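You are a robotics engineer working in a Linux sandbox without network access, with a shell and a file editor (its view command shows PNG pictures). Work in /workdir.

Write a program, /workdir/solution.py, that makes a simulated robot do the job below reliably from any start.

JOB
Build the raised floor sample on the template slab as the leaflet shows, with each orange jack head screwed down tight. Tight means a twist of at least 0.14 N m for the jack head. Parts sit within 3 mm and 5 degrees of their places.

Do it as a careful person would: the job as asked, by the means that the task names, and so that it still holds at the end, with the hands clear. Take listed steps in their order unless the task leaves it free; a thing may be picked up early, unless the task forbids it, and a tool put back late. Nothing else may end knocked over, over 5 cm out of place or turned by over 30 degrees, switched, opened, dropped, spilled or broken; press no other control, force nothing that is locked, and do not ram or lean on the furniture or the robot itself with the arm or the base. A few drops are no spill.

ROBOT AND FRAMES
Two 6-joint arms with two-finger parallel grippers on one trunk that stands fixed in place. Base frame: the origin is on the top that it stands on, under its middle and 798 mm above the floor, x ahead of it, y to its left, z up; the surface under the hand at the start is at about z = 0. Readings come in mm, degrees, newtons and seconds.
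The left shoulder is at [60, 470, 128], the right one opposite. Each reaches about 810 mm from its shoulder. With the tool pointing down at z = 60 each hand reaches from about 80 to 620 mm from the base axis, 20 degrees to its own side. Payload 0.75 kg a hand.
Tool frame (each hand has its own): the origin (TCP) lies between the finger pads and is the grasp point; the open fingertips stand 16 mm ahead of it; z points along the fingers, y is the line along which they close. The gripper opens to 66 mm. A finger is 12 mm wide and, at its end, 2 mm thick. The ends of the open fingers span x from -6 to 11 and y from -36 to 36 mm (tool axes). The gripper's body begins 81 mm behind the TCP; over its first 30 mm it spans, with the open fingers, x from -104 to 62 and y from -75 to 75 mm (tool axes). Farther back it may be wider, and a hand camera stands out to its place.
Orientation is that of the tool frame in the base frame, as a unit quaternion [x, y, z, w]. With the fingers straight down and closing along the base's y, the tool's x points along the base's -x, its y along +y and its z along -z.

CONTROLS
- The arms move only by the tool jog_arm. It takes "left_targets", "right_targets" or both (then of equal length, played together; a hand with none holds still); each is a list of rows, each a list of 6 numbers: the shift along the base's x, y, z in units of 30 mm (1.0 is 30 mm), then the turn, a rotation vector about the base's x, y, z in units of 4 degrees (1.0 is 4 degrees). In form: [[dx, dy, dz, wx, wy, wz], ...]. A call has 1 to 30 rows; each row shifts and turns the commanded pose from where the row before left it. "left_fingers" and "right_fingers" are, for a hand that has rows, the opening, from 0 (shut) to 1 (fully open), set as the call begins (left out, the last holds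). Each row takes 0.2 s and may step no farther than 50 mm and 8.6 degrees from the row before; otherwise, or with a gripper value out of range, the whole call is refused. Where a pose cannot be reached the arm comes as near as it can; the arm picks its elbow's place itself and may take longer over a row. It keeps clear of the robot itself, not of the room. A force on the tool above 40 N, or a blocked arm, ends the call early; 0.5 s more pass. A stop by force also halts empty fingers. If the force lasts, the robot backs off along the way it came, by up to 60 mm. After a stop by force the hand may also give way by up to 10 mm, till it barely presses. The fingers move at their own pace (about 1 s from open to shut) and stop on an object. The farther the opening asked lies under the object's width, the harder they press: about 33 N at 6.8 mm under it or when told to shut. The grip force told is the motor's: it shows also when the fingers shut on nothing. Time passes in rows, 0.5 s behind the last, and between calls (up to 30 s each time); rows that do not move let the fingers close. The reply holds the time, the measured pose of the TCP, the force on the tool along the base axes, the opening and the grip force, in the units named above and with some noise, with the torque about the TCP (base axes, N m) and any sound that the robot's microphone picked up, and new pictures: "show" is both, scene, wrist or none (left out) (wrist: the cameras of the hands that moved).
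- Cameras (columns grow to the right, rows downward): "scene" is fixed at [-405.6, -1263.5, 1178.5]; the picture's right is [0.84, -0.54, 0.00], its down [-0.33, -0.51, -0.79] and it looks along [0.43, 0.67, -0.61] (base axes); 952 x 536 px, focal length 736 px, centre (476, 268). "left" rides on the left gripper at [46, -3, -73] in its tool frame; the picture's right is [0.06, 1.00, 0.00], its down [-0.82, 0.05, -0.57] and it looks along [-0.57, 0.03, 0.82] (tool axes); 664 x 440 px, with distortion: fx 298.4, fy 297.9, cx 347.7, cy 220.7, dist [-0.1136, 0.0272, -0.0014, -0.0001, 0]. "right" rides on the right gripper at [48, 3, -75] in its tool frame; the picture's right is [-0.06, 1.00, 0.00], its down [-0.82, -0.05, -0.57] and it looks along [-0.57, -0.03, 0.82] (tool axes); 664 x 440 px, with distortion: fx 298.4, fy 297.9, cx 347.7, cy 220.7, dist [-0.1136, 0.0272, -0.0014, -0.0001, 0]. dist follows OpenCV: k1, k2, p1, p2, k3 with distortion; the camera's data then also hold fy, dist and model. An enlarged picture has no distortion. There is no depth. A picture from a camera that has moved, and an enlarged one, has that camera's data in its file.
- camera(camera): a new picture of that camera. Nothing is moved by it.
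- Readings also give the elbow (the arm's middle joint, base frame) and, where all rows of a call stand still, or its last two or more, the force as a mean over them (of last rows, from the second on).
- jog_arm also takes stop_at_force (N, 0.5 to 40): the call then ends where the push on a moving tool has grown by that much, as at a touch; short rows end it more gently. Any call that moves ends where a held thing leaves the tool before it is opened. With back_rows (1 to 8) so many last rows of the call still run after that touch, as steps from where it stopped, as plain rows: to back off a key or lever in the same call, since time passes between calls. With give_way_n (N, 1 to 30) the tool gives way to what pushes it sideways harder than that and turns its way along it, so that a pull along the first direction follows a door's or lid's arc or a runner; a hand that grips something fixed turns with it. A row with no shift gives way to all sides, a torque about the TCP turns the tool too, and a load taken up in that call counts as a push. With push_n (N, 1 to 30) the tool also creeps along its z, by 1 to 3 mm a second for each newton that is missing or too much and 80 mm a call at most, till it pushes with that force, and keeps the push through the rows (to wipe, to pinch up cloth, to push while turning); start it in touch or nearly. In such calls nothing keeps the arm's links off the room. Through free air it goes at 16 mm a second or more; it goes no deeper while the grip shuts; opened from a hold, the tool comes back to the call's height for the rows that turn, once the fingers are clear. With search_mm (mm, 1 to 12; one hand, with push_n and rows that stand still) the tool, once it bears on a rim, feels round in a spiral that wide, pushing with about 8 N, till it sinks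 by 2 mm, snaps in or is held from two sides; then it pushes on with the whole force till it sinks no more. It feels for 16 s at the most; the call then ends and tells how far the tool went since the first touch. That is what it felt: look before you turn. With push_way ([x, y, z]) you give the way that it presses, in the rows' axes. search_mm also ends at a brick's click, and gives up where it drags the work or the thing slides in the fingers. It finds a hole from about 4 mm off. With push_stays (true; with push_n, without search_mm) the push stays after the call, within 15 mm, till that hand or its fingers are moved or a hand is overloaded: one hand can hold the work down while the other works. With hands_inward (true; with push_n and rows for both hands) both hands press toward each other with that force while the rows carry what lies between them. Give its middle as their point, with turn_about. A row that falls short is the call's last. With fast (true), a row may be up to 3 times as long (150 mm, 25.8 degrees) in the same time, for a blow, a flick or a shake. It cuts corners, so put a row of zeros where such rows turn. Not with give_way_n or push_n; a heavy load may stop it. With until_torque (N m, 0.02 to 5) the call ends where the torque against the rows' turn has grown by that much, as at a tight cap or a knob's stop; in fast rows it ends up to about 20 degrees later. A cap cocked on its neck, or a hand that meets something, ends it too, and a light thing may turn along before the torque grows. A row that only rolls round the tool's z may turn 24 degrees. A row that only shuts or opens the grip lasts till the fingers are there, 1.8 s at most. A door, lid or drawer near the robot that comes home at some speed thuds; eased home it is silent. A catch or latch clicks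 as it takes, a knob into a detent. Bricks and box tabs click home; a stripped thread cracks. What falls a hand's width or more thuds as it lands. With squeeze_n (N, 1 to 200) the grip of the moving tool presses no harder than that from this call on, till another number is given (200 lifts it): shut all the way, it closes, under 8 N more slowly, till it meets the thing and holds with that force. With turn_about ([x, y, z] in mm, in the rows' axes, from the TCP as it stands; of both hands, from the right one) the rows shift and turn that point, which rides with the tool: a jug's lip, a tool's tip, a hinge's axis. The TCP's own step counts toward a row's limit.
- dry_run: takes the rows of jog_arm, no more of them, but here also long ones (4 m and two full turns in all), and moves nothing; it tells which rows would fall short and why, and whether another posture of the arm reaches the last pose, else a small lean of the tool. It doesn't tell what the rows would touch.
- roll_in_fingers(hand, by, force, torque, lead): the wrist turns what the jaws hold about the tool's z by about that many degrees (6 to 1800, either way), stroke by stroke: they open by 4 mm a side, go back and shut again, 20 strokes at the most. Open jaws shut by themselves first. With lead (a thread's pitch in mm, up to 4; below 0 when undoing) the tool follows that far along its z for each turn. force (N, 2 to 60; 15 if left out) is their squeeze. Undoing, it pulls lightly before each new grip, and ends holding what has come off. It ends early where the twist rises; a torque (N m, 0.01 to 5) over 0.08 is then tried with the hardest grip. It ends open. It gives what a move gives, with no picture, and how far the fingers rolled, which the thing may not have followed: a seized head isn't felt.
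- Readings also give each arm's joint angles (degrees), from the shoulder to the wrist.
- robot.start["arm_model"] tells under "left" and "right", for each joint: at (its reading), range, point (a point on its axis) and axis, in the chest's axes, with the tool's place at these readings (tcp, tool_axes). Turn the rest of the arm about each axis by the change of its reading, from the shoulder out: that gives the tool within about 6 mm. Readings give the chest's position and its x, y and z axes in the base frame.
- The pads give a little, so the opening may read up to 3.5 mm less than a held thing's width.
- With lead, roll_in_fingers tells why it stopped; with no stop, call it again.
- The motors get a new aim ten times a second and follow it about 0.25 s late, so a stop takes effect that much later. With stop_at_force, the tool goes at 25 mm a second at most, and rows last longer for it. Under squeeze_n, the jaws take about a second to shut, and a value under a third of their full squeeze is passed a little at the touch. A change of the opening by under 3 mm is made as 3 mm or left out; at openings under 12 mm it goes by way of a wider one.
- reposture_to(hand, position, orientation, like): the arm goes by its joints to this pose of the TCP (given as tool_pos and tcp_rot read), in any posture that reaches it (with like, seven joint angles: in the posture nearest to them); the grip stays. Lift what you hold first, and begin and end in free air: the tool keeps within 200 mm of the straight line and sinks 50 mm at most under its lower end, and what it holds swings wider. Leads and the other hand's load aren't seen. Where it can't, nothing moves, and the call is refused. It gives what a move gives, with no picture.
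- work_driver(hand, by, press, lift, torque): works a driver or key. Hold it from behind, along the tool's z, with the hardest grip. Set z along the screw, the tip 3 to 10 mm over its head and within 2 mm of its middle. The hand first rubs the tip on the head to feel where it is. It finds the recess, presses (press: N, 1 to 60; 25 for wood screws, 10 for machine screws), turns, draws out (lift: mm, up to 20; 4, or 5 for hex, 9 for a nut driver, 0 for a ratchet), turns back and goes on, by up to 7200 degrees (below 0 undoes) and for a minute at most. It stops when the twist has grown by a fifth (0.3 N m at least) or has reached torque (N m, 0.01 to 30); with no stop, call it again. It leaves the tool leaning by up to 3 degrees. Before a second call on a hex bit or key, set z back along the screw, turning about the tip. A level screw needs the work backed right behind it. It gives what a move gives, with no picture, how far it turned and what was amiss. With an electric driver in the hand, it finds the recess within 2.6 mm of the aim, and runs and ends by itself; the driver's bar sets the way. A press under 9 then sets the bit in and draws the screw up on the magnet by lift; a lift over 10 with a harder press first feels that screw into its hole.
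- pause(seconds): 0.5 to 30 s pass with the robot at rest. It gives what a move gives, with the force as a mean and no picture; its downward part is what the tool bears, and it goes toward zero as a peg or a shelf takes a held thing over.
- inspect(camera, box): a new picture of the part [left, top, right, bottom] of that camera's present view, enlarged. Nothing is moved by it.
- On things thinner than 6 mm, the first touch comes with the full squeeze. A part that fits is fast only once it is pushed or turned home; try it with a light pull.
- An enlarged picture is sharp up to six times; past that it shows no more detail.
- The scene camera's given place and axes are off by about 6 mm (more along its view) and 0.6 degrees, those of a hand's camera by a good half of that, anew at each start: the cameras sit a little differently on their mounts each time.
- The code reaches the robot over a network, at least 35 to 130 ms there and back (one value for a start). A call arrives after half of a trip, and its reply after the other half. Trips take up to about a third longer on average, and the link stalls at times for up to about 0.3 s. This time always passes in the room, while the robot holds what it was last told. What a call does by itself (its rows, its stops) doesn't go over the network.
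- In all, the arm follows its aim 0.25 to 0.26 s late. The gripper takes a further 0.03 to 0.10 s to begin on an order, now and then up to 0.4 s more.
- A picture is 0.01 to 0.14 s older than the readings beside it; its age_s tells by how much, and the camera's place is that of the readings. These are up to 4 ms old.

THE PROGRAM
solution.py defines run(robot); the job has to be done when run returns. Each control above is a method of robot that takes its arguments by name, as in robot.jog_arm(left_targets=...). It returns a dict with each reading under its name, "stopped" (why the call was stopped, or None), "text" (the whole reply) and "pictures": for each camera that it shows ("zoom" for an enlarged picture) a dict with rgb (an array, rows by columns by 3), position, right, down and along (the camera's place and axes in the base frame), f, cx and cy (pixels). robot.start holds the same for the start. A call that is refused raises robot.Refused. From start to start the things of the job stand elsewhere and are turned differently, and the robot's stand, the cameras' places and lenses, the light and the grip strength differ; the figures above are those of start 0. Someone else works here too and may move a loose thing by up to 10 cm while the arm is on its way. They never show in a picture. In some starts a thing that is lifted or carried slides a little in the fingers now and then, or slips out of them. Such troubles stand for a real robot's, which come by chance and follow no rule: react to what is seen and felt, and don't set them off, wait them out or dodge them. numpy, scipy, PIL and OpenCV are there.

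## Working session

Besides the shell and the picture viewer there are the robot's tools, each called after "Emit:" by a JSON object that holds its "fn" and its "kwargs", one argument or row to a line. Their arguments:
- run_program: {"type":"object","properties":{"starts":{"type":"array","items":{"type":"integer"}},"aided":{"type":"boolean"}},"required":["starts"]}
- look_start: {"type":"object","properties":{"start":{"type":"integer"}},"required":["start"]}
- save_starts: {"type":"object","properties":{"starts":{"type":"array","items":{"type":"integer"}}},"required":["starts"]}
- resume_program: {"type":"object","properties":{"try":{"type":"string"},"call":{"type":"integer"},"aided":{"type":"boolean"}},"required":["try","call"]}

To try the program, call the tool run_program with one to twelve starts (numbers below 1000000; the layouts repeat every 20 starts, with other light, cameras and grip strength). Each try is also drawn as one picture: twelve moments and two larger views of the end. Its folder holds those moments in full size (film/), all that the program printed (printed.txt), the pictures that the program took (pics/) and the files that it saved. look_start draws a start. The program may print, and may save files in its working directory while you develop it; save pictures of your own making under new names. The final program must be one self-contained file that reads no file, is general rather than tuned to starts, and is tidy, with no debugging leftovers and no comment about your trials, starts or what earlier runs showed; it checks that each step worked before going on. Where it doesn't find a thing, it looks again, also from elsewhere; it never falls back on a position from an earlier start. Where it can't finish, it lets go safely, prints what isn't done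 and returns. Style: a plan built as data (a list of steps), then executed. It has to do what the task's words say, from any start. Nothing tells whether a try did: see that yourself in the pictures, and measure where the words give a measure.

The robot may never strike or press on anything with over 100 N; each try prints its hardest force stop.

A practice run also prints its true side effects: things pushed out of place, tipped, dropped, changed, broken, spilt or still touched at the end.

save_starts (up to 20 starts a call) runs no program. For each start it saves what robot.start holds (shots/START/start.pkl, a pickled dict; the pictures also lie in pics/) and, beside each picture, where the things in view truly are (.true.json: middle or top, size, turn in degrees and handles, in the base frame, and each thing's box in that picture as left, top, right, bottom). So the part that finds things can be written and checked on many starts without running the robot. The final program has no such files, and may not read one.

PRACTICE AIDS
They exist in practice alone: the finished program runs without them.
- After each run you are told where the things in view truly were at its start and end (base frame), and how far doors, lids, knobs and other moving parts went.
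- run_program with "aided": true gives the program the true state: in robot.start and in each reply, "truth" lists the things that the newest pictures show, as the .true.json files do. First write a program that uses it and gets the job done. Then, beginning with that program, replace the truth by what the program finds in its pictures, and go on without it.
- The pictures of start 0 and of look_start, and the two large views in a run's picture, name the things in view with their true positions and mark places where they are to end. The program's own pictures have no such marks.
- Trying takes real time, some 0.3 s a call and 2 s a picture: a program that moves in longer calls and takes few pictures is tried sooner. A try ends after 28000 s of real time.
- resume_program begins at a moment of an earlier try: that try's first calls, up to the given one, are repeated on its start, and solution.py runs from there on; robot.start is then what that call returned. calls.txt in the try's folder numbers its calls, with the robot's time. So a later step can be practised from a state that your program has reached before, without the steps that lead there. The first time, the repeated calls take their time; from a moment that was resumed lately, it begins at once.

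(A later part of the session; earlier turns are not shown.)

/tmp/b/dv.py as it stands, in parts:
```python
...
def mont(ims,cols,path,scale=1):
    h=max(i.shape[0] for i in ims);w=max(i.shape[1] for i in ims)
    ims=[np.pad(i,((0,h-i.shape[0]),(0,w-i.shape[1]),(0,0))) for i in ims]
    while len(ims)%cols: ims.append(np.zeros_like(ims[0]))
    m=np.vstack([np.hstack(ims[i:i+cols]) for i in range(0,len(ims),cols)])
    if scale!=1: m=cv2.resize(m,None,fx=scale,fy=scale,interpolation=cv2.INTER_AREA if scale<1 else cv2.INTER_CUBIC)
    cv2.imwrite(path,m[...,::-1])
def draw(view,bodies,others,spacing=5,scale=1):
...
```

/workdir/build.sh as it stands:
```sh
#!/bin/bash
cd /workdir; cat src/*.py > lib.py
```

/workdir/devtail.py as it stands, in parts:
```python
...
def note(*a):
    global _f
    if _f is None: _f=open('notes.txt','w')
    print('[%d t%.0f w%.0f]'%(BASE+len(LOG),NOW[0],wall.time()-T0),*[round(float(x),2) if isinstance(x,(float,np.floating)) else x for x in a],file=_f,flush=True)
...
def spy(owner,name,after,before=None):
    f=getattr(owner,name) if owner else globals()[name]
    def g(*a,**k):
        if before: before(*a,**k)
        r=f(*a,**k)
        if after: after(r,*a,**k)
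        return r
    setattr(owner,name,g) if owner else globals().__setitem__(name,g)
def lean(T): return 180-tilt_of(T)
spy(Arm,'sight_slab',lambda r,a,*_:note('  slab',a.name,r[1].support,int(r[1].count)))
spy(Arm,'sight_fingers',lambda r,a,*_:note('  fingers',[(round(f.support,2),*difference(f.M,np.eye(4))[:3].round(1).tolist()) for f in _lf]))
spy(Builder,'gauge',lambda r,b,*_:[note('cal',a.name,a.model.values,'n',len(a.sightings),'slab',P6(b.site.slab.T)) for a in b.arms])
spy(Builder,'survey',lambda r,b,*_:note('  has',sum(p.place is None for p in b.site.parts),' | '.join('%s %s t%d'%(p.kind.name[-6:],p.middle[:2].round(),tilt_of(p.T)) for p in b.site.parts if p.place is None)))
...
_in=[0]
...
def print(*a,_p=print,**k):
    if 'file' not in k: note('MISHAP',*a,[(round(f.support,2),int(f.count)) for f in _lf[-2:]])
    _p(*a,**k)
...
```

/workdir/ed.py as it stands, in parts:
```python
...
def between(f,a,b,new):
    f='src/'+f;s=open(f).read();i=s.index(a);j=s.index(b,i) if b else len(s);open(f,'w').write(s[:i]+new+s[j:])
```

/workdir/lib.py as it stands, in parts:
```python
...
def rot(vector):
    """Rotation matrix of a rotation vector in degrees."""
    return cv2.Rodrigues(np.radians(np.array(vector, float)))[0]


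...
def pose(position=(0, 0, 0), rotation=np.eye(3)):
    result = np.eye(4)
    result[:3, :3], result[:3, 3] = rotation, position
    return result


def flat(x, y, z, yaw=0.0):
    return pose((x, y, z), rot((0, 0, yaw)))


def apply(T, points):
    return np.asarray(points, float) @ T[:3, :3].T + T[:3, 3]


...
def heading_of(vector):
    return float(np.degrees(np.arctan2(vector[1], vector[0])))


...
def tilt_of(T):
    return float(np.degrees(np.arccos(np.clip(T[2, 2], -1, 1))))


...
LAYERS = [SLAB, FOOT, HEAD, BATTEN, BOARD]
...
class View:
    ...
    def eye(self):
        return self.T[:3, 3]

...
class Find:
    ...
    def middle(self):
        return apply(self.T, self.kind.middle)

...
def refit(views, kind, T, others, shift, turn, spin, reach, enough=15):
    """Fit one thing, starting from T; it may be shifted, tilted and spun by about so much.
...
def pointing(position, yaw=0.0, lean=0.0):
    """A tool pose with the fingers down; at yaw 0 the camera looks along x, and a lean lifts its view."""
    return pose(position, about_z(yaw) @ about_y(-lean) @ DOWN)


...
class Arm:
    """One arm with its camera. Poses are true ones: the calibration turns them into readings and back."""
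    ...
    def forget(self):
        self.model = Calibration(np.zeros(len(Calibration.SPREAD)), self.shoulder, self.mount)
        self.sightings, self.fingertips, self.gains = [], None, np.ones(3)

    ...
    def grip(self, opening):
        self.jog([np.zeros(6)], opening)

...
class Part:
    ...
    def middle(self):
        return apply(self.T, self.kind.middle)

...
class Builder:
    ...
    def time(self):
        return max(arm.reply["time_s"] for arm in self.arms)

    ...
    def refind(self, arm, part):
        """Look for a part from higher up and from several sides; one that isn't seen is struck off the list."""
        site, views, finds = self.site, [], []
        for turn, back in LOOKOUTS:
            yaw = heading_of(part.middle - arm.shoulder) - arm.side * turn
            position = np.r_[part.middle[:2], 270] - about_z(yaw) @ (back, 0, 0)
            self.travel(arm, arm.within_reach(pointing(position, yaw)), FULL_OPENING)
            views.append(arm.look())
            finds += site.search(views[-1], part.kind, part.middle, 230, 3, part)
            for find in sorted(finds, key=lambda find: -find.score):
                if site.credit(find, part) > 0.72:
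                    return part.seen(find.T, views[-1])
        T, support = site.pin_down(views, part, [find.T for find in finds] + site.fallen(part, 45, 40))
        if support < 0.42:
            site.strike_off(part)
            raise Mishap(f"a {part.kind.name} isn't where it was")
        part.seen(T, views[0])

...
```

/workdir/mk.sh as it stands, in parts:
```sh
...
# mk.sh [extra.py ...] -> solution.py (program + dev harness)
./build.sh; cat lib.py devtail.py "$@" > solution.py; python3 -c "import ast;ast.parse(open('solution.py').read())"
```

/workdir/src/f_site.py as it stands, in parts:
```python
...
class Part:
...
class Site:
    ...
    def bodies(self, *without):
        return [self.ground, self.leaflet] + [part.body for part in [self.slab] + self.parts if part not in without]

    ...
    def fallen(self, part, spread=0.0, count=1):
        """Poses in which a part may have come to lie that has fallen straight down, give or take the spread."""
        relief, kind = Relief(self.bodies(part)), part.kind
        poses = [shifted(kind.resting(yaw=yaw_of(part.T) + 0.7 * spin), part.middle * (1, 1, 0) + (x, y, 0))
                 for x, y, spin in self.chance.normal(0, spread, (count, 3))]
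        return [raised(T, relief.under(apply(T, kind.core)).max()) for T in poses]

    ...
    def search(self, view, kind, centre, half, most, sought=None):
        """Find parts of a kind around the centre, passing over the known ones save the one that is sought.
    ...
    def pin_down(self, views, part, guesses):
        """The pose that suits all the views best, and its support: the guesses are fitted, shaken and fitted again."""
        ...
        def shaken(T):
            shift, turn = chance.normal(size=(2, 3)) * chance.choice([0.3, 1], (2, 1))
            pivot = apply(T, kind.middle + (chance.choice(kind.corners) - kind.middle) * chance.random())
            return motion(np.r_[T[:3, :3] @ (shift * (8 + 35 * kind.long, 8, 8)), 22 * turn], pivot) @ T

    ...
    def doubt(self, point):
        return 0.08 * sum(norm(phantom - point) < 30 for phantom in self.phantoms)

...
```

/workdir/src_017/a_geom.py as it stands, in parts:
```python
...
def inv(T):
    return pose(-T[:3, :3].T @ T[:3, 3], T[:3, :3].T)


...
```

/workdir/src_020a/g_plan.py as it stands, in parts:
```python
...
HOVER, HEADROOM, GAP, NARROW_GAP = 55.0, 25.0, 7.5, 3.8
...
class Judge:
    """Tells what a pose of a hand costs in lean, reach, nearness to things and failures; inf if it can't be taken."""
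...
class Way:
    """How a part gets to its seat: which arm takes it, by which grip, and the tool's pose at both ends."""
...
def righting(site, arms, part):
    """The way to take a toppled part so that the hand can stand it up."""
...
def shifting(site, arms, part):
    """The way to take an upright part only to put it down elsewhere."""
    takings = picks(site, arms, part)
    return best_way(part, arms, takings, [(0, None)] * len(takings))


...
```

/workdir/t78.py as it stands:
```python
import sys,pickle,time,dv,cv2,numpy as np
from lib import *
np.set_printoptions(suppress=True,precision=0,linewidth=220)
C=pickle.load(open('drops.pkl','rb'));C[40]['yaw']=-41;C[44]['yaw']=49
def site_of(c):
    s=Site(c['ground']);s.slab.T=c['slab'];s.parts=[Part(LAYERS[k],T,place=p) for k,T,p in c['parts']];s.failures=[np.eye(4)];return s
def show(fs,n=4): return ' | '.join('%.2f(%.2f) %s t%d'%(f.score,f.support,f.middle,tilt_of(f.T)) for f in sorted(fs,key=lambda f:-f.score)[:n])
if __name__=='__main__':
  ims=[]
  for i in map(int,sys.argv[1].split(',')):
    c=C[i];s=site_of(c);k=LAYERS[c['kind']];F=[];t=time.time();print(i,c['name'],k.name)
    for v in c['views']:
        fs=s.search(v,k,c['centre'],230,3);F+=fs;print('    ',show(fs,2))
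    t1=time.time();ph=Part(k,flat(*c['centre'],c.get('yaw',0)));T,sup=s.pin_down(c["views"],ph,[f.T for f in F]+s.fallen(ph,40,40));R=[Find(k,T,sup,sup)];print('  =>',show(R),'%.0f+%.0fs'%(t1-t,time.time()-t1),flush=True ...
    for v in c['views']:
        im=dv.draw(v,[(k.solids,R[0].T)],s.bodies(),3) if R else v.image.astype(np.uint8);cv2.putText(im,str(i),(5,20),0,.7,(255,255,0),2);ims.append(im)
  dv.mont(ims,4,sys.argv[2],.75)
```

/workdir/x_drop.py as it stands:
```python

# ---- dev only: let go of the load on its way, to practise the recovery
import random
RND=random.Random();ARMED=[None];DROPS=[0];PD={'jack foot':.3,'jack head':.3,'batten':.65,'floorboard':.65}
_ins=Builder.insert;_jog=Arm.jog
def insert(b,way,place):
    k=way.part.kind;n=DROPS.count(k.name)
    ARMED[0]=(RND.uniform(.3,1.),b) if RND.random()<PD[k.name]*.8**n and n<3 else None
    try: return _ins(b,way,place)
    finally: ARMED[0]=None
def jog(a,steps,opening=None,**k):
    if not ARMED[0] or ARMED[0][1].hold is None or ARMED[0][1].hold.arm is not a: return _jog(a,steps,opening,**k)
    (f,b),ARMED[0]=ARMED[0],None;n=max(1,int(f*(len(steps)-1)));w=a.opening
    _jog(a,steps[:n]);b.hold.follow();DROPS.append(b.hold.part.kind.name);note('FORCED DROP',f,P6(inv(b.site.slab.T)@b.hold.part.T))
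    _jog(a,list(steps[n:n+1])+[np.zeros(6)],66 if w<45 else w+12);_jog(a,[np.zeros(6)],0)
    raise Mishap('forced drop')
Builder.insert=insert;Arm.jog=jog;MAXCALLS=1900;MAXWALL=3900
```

View /workdir/v_c.png

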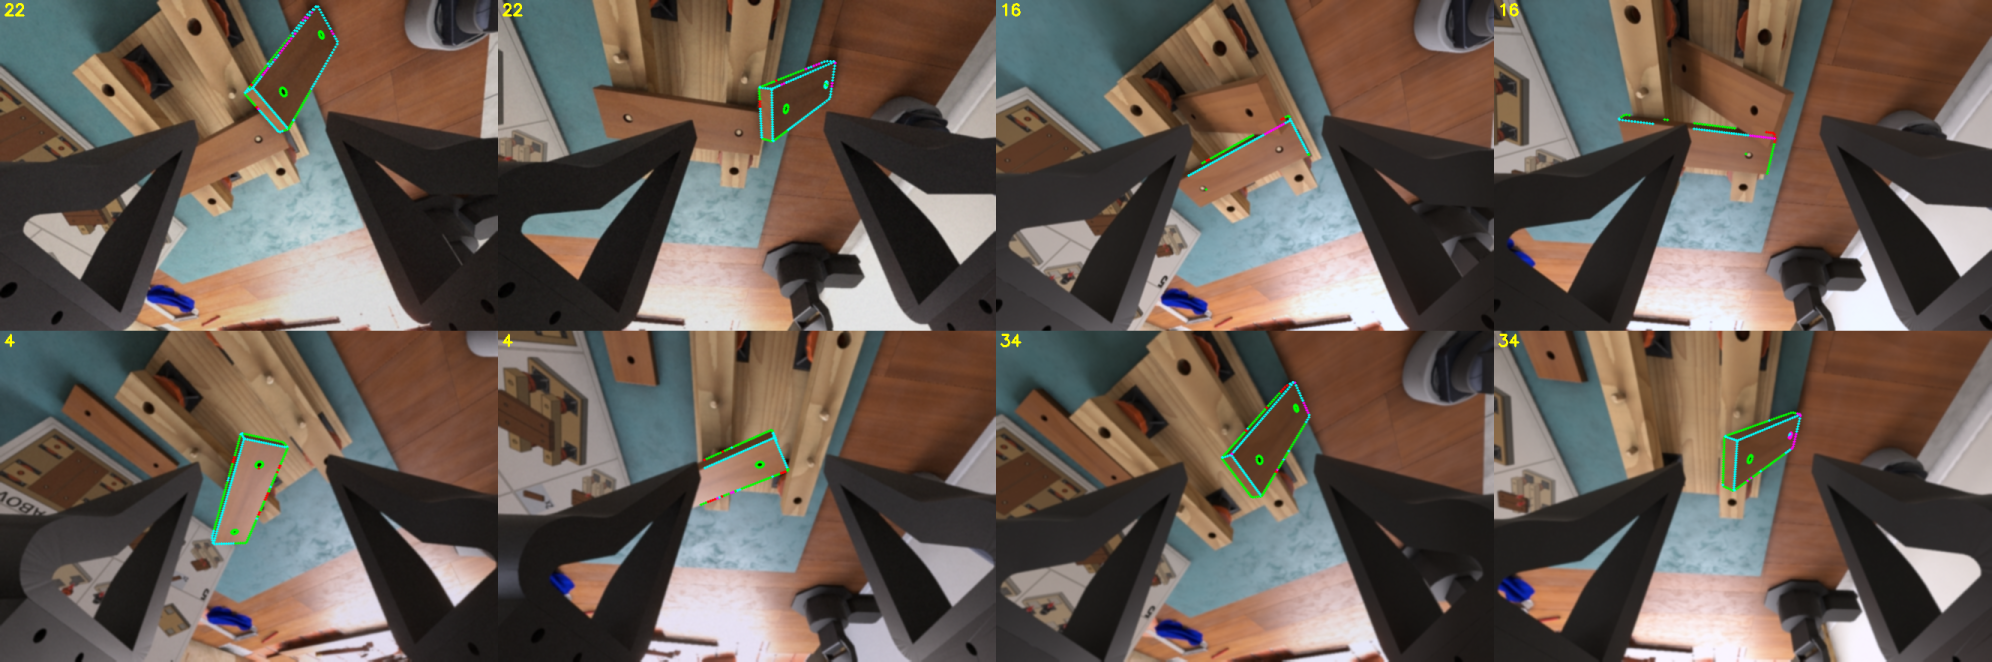

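```bash
cd /workdir; cat > e3.py <<'EOF'
from ed import *
between('f_site.py','        kind, others, floor, chance = part.kind','        def shaken(T):','''        kind, others, chance = part.kind, self.bodies(part), self.chance
        boxes = [(inv(T), solid.corners.min(0), solid.corners.max(0)) for solids, T in others for solid in solids]

        def fitted(T):
            T, support = refit(views, kind, T, others, 15, 8, 10, 14, 0.42 * kind.radius * len(views))
            core = apply(T, kind.core)
            buried = np.any([((low < p) & (p < high)).all(1) for B, low, high in boxes for p in [apply(B, core)]], 0)
            return T, support - buried.mean() - 0.03 * (tilt_of(T) > 30) - self.doubt(core[-1])

''')
between('g_plan.py','def righting(site, arms, part):','def shifting(','''def righting(site, arms, part):
    """The way to take a toppled part so that the hand can stand it up."""
    kind, leans = part.kind, range(-45, 46, 5)
    if kind.long:
        tools = [part.T @ pose(kind.solids[0].centre, rot((roll, 0, 0))) @ turn @ pointing((along, 0, 8), 0, lean)
                 for roll in (-90, 90) for turn in kind.turns for lean in leans for along in range(-60, 61, 30)]
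    else:
        tools = [pointing(apply(part.T, (0, 0, kind.hold)), heading_of(part.T[:3, 2]) + turn, lean)
                 for turn in range(0, 360, 180 if tilt_of(part.T) < 160 else 45) for lean in leans]
    judge = Judge(site, kind, part)
    return min((Way(judge(arm, tool, HOVER - 15) + ((180 - tilt_of(grip)) / 15) ** 2 + (grip[0, 3] / 15) ** 2,
                    part, arm, grip, tool) for arm in arms for tool in tools for grip in [inv(part.T) @ tool]),
               key=lambda way: way.cost)


''')
EOF
python3 e3.py; ./build.sh; cat > t79.py <<'EOF'
import sys
from t78 import *
class R:
    pass
def arms_of():
    out=[]
    for n in('right','left'):
        a=Arm.__new__(Arm);a.name=n;a.side=1 if n=='left' else -1;a.shoulder=np.array([60.,470*a.side,128]);a.mount=np.eye(4);a.forget();out.append(a)
    return out
ims=[]
for i in map(int,sys.argv[1].split(',')):
    c=C[i];s=site_of(c);k=LAYERS[c['kind']];F=[];t=time.time()
    for v in c['views']: F+=s.search(v,k,c['centre'],230,3)
    ph=Part(k,flat(*c['centre'],c.get('yaw',0)));T,sup=s.pin_down(c['views'],ph,[f.T for f in F]+s.fallen(ph,45,40));ph.T=T;s.parts.append(ph);s.failures=[];A=arms_of()
    t=time.time()
    w=righting(s,A,ph) if ph.toppled else shifting(s,A,ph)
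    print(i,k.name,'%.2f'%sup,ph.middle,'tilt %.0f roll %.0f'%(tilt_of(T),np.degrees(np.arcsin(T[2,1]))),'toppled',ph.toppled,'cost %.1f'%w.cost,w.arm.name,w.grip[:3,3],'lean %.0f'%(180-tilt_of(w.pick)),'%.1fs'%(time.time()-t),flush=True)
    for v in c['views']:
        im=dv.draw(v,[(k.solids,T)],s.bodies(ph),3);cv2.putText(im,str(i),(5,20),0,.7,(255,255,0),2);ims.append(im)
dv.mont(ims,4,sys.argv[2],.75)
EOF
export OMP_NUM_THREADS=1; (python3 t79.py 16,22,4,34,26,18 v_c.png > o1.txt &  python3 t79.py 40,44,36,25,19,37,41,24 v_d.png > o2.txt; wait); cat o1.txt o2.txt
```

```text
16 floorboard 0.69 [332. -75. 102.] tilt 43 roll -5 toppled False cost 0.7 right [-64.   0.  23.] lean 7 0.0s
22 floorboard 0.69 [224. -52.  74.] tilt 52 roll 0 toppled False cost 1.0 right [11.  0. 18.] lean 14 0.0s
4 floorboard 0.69 [402. -72. 129.] tilt 18 roll -18 toppled False cost 5.1 right [-41.   0.  23.] lean 18 0.0s
34 floorboard 0.70 [248. -63.  87.] tilt 58 roll 0 toppled False cost 2.0 right [11.  0. 18.] lean 20 0.0s
26 jack head 0.80 [ 296. -199.   45.] tilt 10 roll -8 toppled False cost 2.6 right [ 0.  0. 27.] lean 17 0.1s
18 jack head 0.72 [  39. -320.   32.] tilt 56 roll -34 toppled True cost 6.9 right [-0.  0. 27.] lean 30 0.0s
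40 batten 0.81 [359.  68.  56.] tilt 0 roll -0 toppled False cost 0.1 left [-43.   0.  21.] lean 0 0.0s
44 batten 0.78 [ 373. -153.   55.] tilt 91 roll 89 toppled True cost 40.1 right [-30.   8.  15.] lean 1 0.1s
36 jack foot 0.60 [397.  25.  56.] tilt 5 roll 3 toppled False cost 0.4 left [ 0.  0. 26.] lean 6 0.0s
25 jack foot 0.53 [ 410. -302.   38.] tilt 31 roll 31 toppled True cost 2.5 right [-0.  0. 26.] lean 15 0.0s
19 jack head 0.76 [365.  28.  62.] tilt 55 roll -14 toppled True cost 6.9 left [-0.  0. 27.] lean 25 0.0s
37 jack foot 0.50 [ 372. -288.   47.] tilt 49 roll 8 toppled True cost 5.5 right [ 0.  0. 26.] lean 25 0.0s
41 jack foot 0.64 [309. 133.  42.] tilt 27 roll 2 toppled True cost 1.9 left [-0.  0. 26.] lean 15 0.0s
24 jack foot 0.73 [449. 210.  28.] tilt 1 roll 0 toppled False cost 0.1 left [ 0.  0. 26.] lean 1 0.0s
```

```bash
cd /workdir; python3 - <<'EOF'
s=open('devtail.py').read()
s=s.replace("note('  slab',a.name,r[1].support,int(r[1].count))","_ss.append(round(r.support,2))").replace("spy(Arm,'sight_slab'","_ss=[]\nspy(Arm,'sight_slab'")
s=s.replace("spy(Builder,'gauge',lambda r,b,*_:[note('cal'","spy(Builder,'gauge',lambda r,b,*_:[note('  slab',_ss[:7],_ss[-7:])]+[note('cal'")
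s=s.replace("_lf=[]\n","_lf=[]\nspy(Site,'pin_down',lambda r,s,v,p,g:(_in.__setitem__(0,0),note('   pin_down',p.kind.name,r[1],apply(r[0],p.kind.middle).round(),'t%d'%tilt_of(r[0]))),lambda *a,**k:_in.__setitem__(0,1))\nspy(Site,'strike_off',None,lambda s,p:note('  strike_off',p.middle.round()))\n")
open('devtail.py','w').write(s)
EOF
cat mk.sh; sed -n 1,200p mock.py | head -120; export OMP_NUM_THREADS=1; (python3 t40.py foot,head,tten,oard > o1.txt 2>&1 &  timeout 400 python3 mock.py 3 > o2.txt 2>&1; wait); tail -5 o1.txt; tail -15 o2.txt
```

```text
#!/bin/sh
# mk.sh [extra.py ...] -> solution.py (program + dev harness)
./build.sh; cat lib.py devtail.py "$@" > solution.py; python3 -c "import ast;ast.parse(open('solution.py').read())"
"""crude stand-in robot: ideal kinematics, ray-cast pictures; for catching logic and reach errors"""
import sys,json,pickle,os,importlib.util
sp=importlib.util.spec_from_file_location('sol',os.environ.get('SOL','/workdir/solution.py'));S=importlib.util.module_from_spec(sp);sys.modules['sol']=S;sp.loader.exec_module(S)
from sol import *
K={'jack foot':FOOT,'jack head':HEAD,'pine batten':BATTEN,'drilled floorboard':BOARD}
class Mock:
    class Refused(Exception): pass
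    def __init__(s,n):
        st=pickle.load(open('/workdir/shots/%d/start.pkl'%n,'rb'));s.start=st;s.t=0
        t=json.load(open('/workdir/shots/%d/pics/000_scene.true.json'%n));t=t if isinstance(t,list) else t['things']
        c=[e for e in t if e['name']=='template slab'][0]['centre'];s.S=flat(c[0],c[1],35);s.parts=[]
        for e in t:
            if e['name'] in K:
                k=K[e['name']];T=k.resting((0,57,0) if e['tilt']>30 else (0,0,0),e['yaw']+(90 if k is BOARD else 0))
                s.parts.append([k,shifted(T,np.r_[e['centre'][:2],9 if abs(e['centre'][1]-c[1])<445 and e['tilt']<30 else 0])])
        s.aim={h:pose(st[h+'_tool_pos'],Rotation.from_quat(st[h+'_tcp_rot']).as_matrix()) for h in('left','right')};s.at=dict(s.aim)
        s.mount={h:inv(s.aim[h])@View(st['pictures'][h]).T for h in s.aim};s.aim={h:pose(T[:3,3],DOWN) for h,T in s.aim.items()};s.w={h:66. for h in s.aim};s.held={h:None for h in s.aim};s.F={h:0 for h in s.aim};s.M={h:0 for h in s.aim};s.screwing=False
    def reply(s,**k):
        r=dict(time_s=s.t,stopped=None,text='',pictures={});r.update(k)
        for h in s.aim: r.update({h+'_tool_pos':s.at[h][:3,3].tolist(),h+'_tcp_rot':Rotation.from_matrix(s.at[h][:3,:3]).as_quat().tolist(),h+'_grip_width':s.w[h],h+'_wrist_force':[0,0,s.F[h]],h+'_gripper_force':0,h+'_torque':[0,0,s.M[h]],h+'_joint angles':np.r_[0,backward(s.at[h],np.array([60,470 if h=='left' else -470,128.]))]})
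        return r
    def floor(s,p):
        k,T=p;l=inv(s.S)@T
        if abs(l[0,3])<100 and abs(l[1,3])<130: return {FOOT:29,HEAD:62,BATTEN:83.6,BOARD:113.6}[k]
        return 9+p[1][2,3]-apply(T,k.corners)[:,2].min() if abs(l[1,3])<420 and tilt_of(T)<30 else -5
    def jog_arm(s,**k):
        h='left' if 'left_targets' in k else 'right';sh=np.array([60,470 if h=='left' else -470,128.]);s.t+=.6;out={}
        if h+'_fingers' in k:
            w=66*k[h+'_fingers']
            if s.held[h] and w>s.w[h]+2 and s.screwing: s.held[h]=None;s.screwing=False;s.M[h]=0
            if s.held[h] and w>s.w[h]+2: s.held[h][0][1][2,3]=min(s.held[h][0][1][2,3],s.floor(s.held[h][0])) if s.floor(s.held[h][0])>0 else s.held[h][0][1][2,3];s.held[h]=None
            if not s.held[h]:
                s.w[h]=w
                for p in s.parts:
                    d=apply(inv(s.at[h]),apply(p[1],(0,0,p[0].hold)))
                    if w==0 and abs(d[1])<6 and norm(d-p[0].pad)<(36 if p[0].radius>60 else 6) and -5<(s.at[h]@[*p[0].pad,1])[2]-apply(p[1],(0,0,p[0].hold))[2]<5+14*(p[0] is BATTEN): s.held[h]=(p,inv(s.at[h])@p[1]);s.w[h]=p[0].width;s.screwing=p[0] is HEAD and p[1][2,3]>45
        for row in k[h+'_targets']:
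            d=np.array(row)*(30,30,30,4,4,4);assert norm(d[:3])<=50 and norm(d[3:])<=8.6,d
            s.aim[h]=s.at[h]=nudged(s.aim[h],d);s.t+=.2;s.F[h]=0
            q=backward(s.aim[h],sh)
            if q[2]<30 or (q>JOINT_RANGE[:,1]+5).any() or (q<JOINT_RANGE[:,0]-5).any(): out={'out of reach':q.round().tolist()}
            if s.screwing:
                p,T=s.held[h];a=-d[5];room=(p[1][2,3]-49.6)*90;p[1]=nudged(p[1],np.r_[0,0,-min(a,room)/90,0,0,-min(a,room)]);s.at[h]=p[1]@inv(T)
                s.M[h]=s.M[h]+max(a-room,0)*.1
                if s.M[h]>k.get('until_torque',9): s.aim[h]=s.at[h];s.M[h]=0;return s.reply(stopped='the torque grew by the amount asked')
            elif s.held[h]:
                p,T=s.held[h];p[1]=s.at[h]@T;up=s.floor(p)-p[1][2,3]
                if 0<up<20: s.at[h]=raised(s.aim[h],up);s.F[h]=up;p[1]=s.at[h]@T
                cl=Relief([(q[0].solids,q[1]) for q in s.parts if q is not p]+[(SLAB.solids,s.S),(LEAFLET,s.S)]).clearance(apply(p[1],p[0].corners))
                if cl<5 and norm(d[:2])>8: S.note('MOCK low carry',cl)
        return s.reply(**out)
    def inspect(s,camera,box):
        L=s.start['pictures'][camera];z=664/(box[2]-box[0]);T=s.at[camera]@s.mount[camera]
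        p=dict(f=L['f']*z*.88,cx=(L['cx']-box[0])*z,cy=(L['cy']-box[1])*z,position=T[:3,3],right=T[:3,0],down=T[:3,1],along=T[:3,2],rgb=np.zeros((440,664,3),np.uint8));v=View(p)
        px=np.mgrid[0:664,0:440].transpose(2,1,0).reshape(-1,2)
        d,m,n,o=cast([(GROUND,s.S),(LEAFLET[::4],s.S),(SLAB.solids,s.S),(finger_wedges(s.w[camera],80),s.at[camera])]+[(k.solids,T) for k,T in s.parts],v.eye,v.rays(px))
        p['rgb']=np.clip(COLOURS[m]*(.7+.35*n@unit(np.array([.3,.5,.8])))[:,None]+np.random.randn(len(m),3),0,255).reshape(440,664,3).astype(np.uint8)
        cv2.imwrite('p%03d.png'%(len(S.LOG)+1),p['rgb'][...,::-1])
        return dict(pictures={'zoom':p})
if __name__=='__main__':
    n=int(sys.argv[1]);os.makedirs('/workdir/mock/%d'%n,exist_ok=True);os.chdir('/workdir/mock/%d'%n)
    m=Mock(n);S.run(m)
    for k,T in m.parts: S.note('FINAL',k.name,P6(inv(m.S)@T))
98 foot 79 79 76  | 79 77 69  | 76 75 75  | 77 76 75  false []
98 head 68 68 65T | 86 79 70  | 80 77 77  | 80 75 69  false [0.51]
98 tten 76 70 69  | 78 71 69  false [0.55, 0.51, 0.57, 0.54]
98 oard 67 65  0  | 73 60  0  false []
mean [0.77 0.72 0.57] min [0.57 0.   0.  ] fp 52
forced drop
a jack foot isn't where it was
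no jack foot is found
no jack foot is found
no jack foot is found
no jack foot is found
no jack foot is found
no jack foot is found
no jack foot is found
no jack foot is found
no jack foot is found
Not done: set jack foot at (-60, -95); set jack head at (60, -95); screw jack head at (60, -95); set jack head at (-60, -95); screw jack head at (-60, -95); set jack head at (60, 95); screw jack head at (60, 95); set jack head at (-60, 95); screw jack head at (-60, 95); set batten at (60, 0); set batten at (-60, 0); set floorboard at (0, 28.5); set floorboard at (0, -28.5); check floorboard at (0, 28.5)
```

```bash
cd /workdir; export OMP_NUM_THREADS=1; ./mk.sh; cp solution.py s_nat.py; ./mk.sh x_drop.py; cp solution.py s_drop.py; (SOL=/workdir/s_nat.py timeout 300 python3 mock.py 10 > o1.txt 2>&1 &  SOL=/workdir/s_drop.py timeout 200 python3 mock.py 3 > o2.txt 2>&1; wait); tail -5 o1.txt; echo; tail -15 o2.txt; tail -14 mock/10/notes.txt; grep -E 'STEP|DROP|pin_down|MISHAP|refind' mock/3/notes.txt | tail -20
```

```text
[756 t1017 w106]   measured True floorboard [-0.  28.6 78.3  0.1 -0.1]
[758 t1021 w106] END
[758 t1021 w106] FINAL jack foot [-60.   94.9  -6.    0.1 -90. ]
[758 t1021 w106] FINAL jack foot [-60.  -94.9  -6.    0.    0. ]
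[758 t1021 w106] FINAL jack foot [ 60.  95.  -6.   0. 180.]
[758 t1021 w106] FINAL jack foot [ 60.  -94.9  -6.    0.1 -90. ]
[758 t1021 w106] FINAL batten [59.7 -0.1 48.6  0.1 90. ]
[758 t1021 w106] FINAL floorboard [  0.1 -28.5  78.6   0.1  -0.1]
[758 t1021 w106] FINAL batten [-59.9   0.1  48.6   0.2 -90. ]
[758 t1021 w106] FINAL floorboard [ -0.   28.6  78.6   0.1 179.9]
[758 t1021 w106] FINAL jack head [-59.9  95.   14.6   0.1 -27. ]
[758 t1021 w106] FINAL jack head [-60.  -95.   14.6   0.   -5.2]
[758 t1021 w106] FINAL jack head [ 59.9  95.4  14.6   0.  100. ]
[758 t1021 w106] FINAL jack head [ 59.9 -95.1  14.6   0.1 169. ]
[0 t0 w0] STEP 0 gauge slab
[44 t48 w38] STEP 1 set jack foot at (60, 95)
[71 t86 w67] FORCED DROP 0.69 [ 82.8 194.   46.1   0.  -32.9]
[73 t88 w67] MISHAP forced drop [(0.8, 118), (0.8, 118)]
[75 t90 w67]   refind
[81 t97 w85]    pin_down jack foot 0.39 [418. 165.  54.] t11
[81 t97 w85] MISHAP a jack foot isn't where it was [(0.65, 94), (0.69, 110)]
[157 t196 w118] STEP 2 set jack foot at (-60, 95)
[187 t231 w120] STEP 3 set jack foot at (60, -95)
[216 t259 w122] STEP 4 set jack foot at (-60, -95)
[216 t259 w122]   refind
[223 t270 w135]    pin_down jack foot 0.26 [ 284. -128.   44.] t21
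[223 t270 w135] MISHAP a jack foot isn't where it was [(0.35, 23), (0.29, 16)]
[270 t337 w169]   refind
[277 t350 w187]    pin_down jack foot 0.43 [ 284. -125.   52.] t2
[279 t351 w189]   refind
```

```bash
cd /workdir; sed -i 's/if support < 0.42:/if support < 0.45:/' src/h_job.py; sed -i 's/MAXWALL=3900/MAXWALL=3200/' x_drop.py; ./mk.sh x_drop.py; awk 'length>120' lib.py; rm -rf src_020; cp -r src src_020
```

```text
            T, support = likeliest([(T, support + 0.02)] + [refit([view], kind, G, others, 4, 6, 3, 10) for G in guesses])
```

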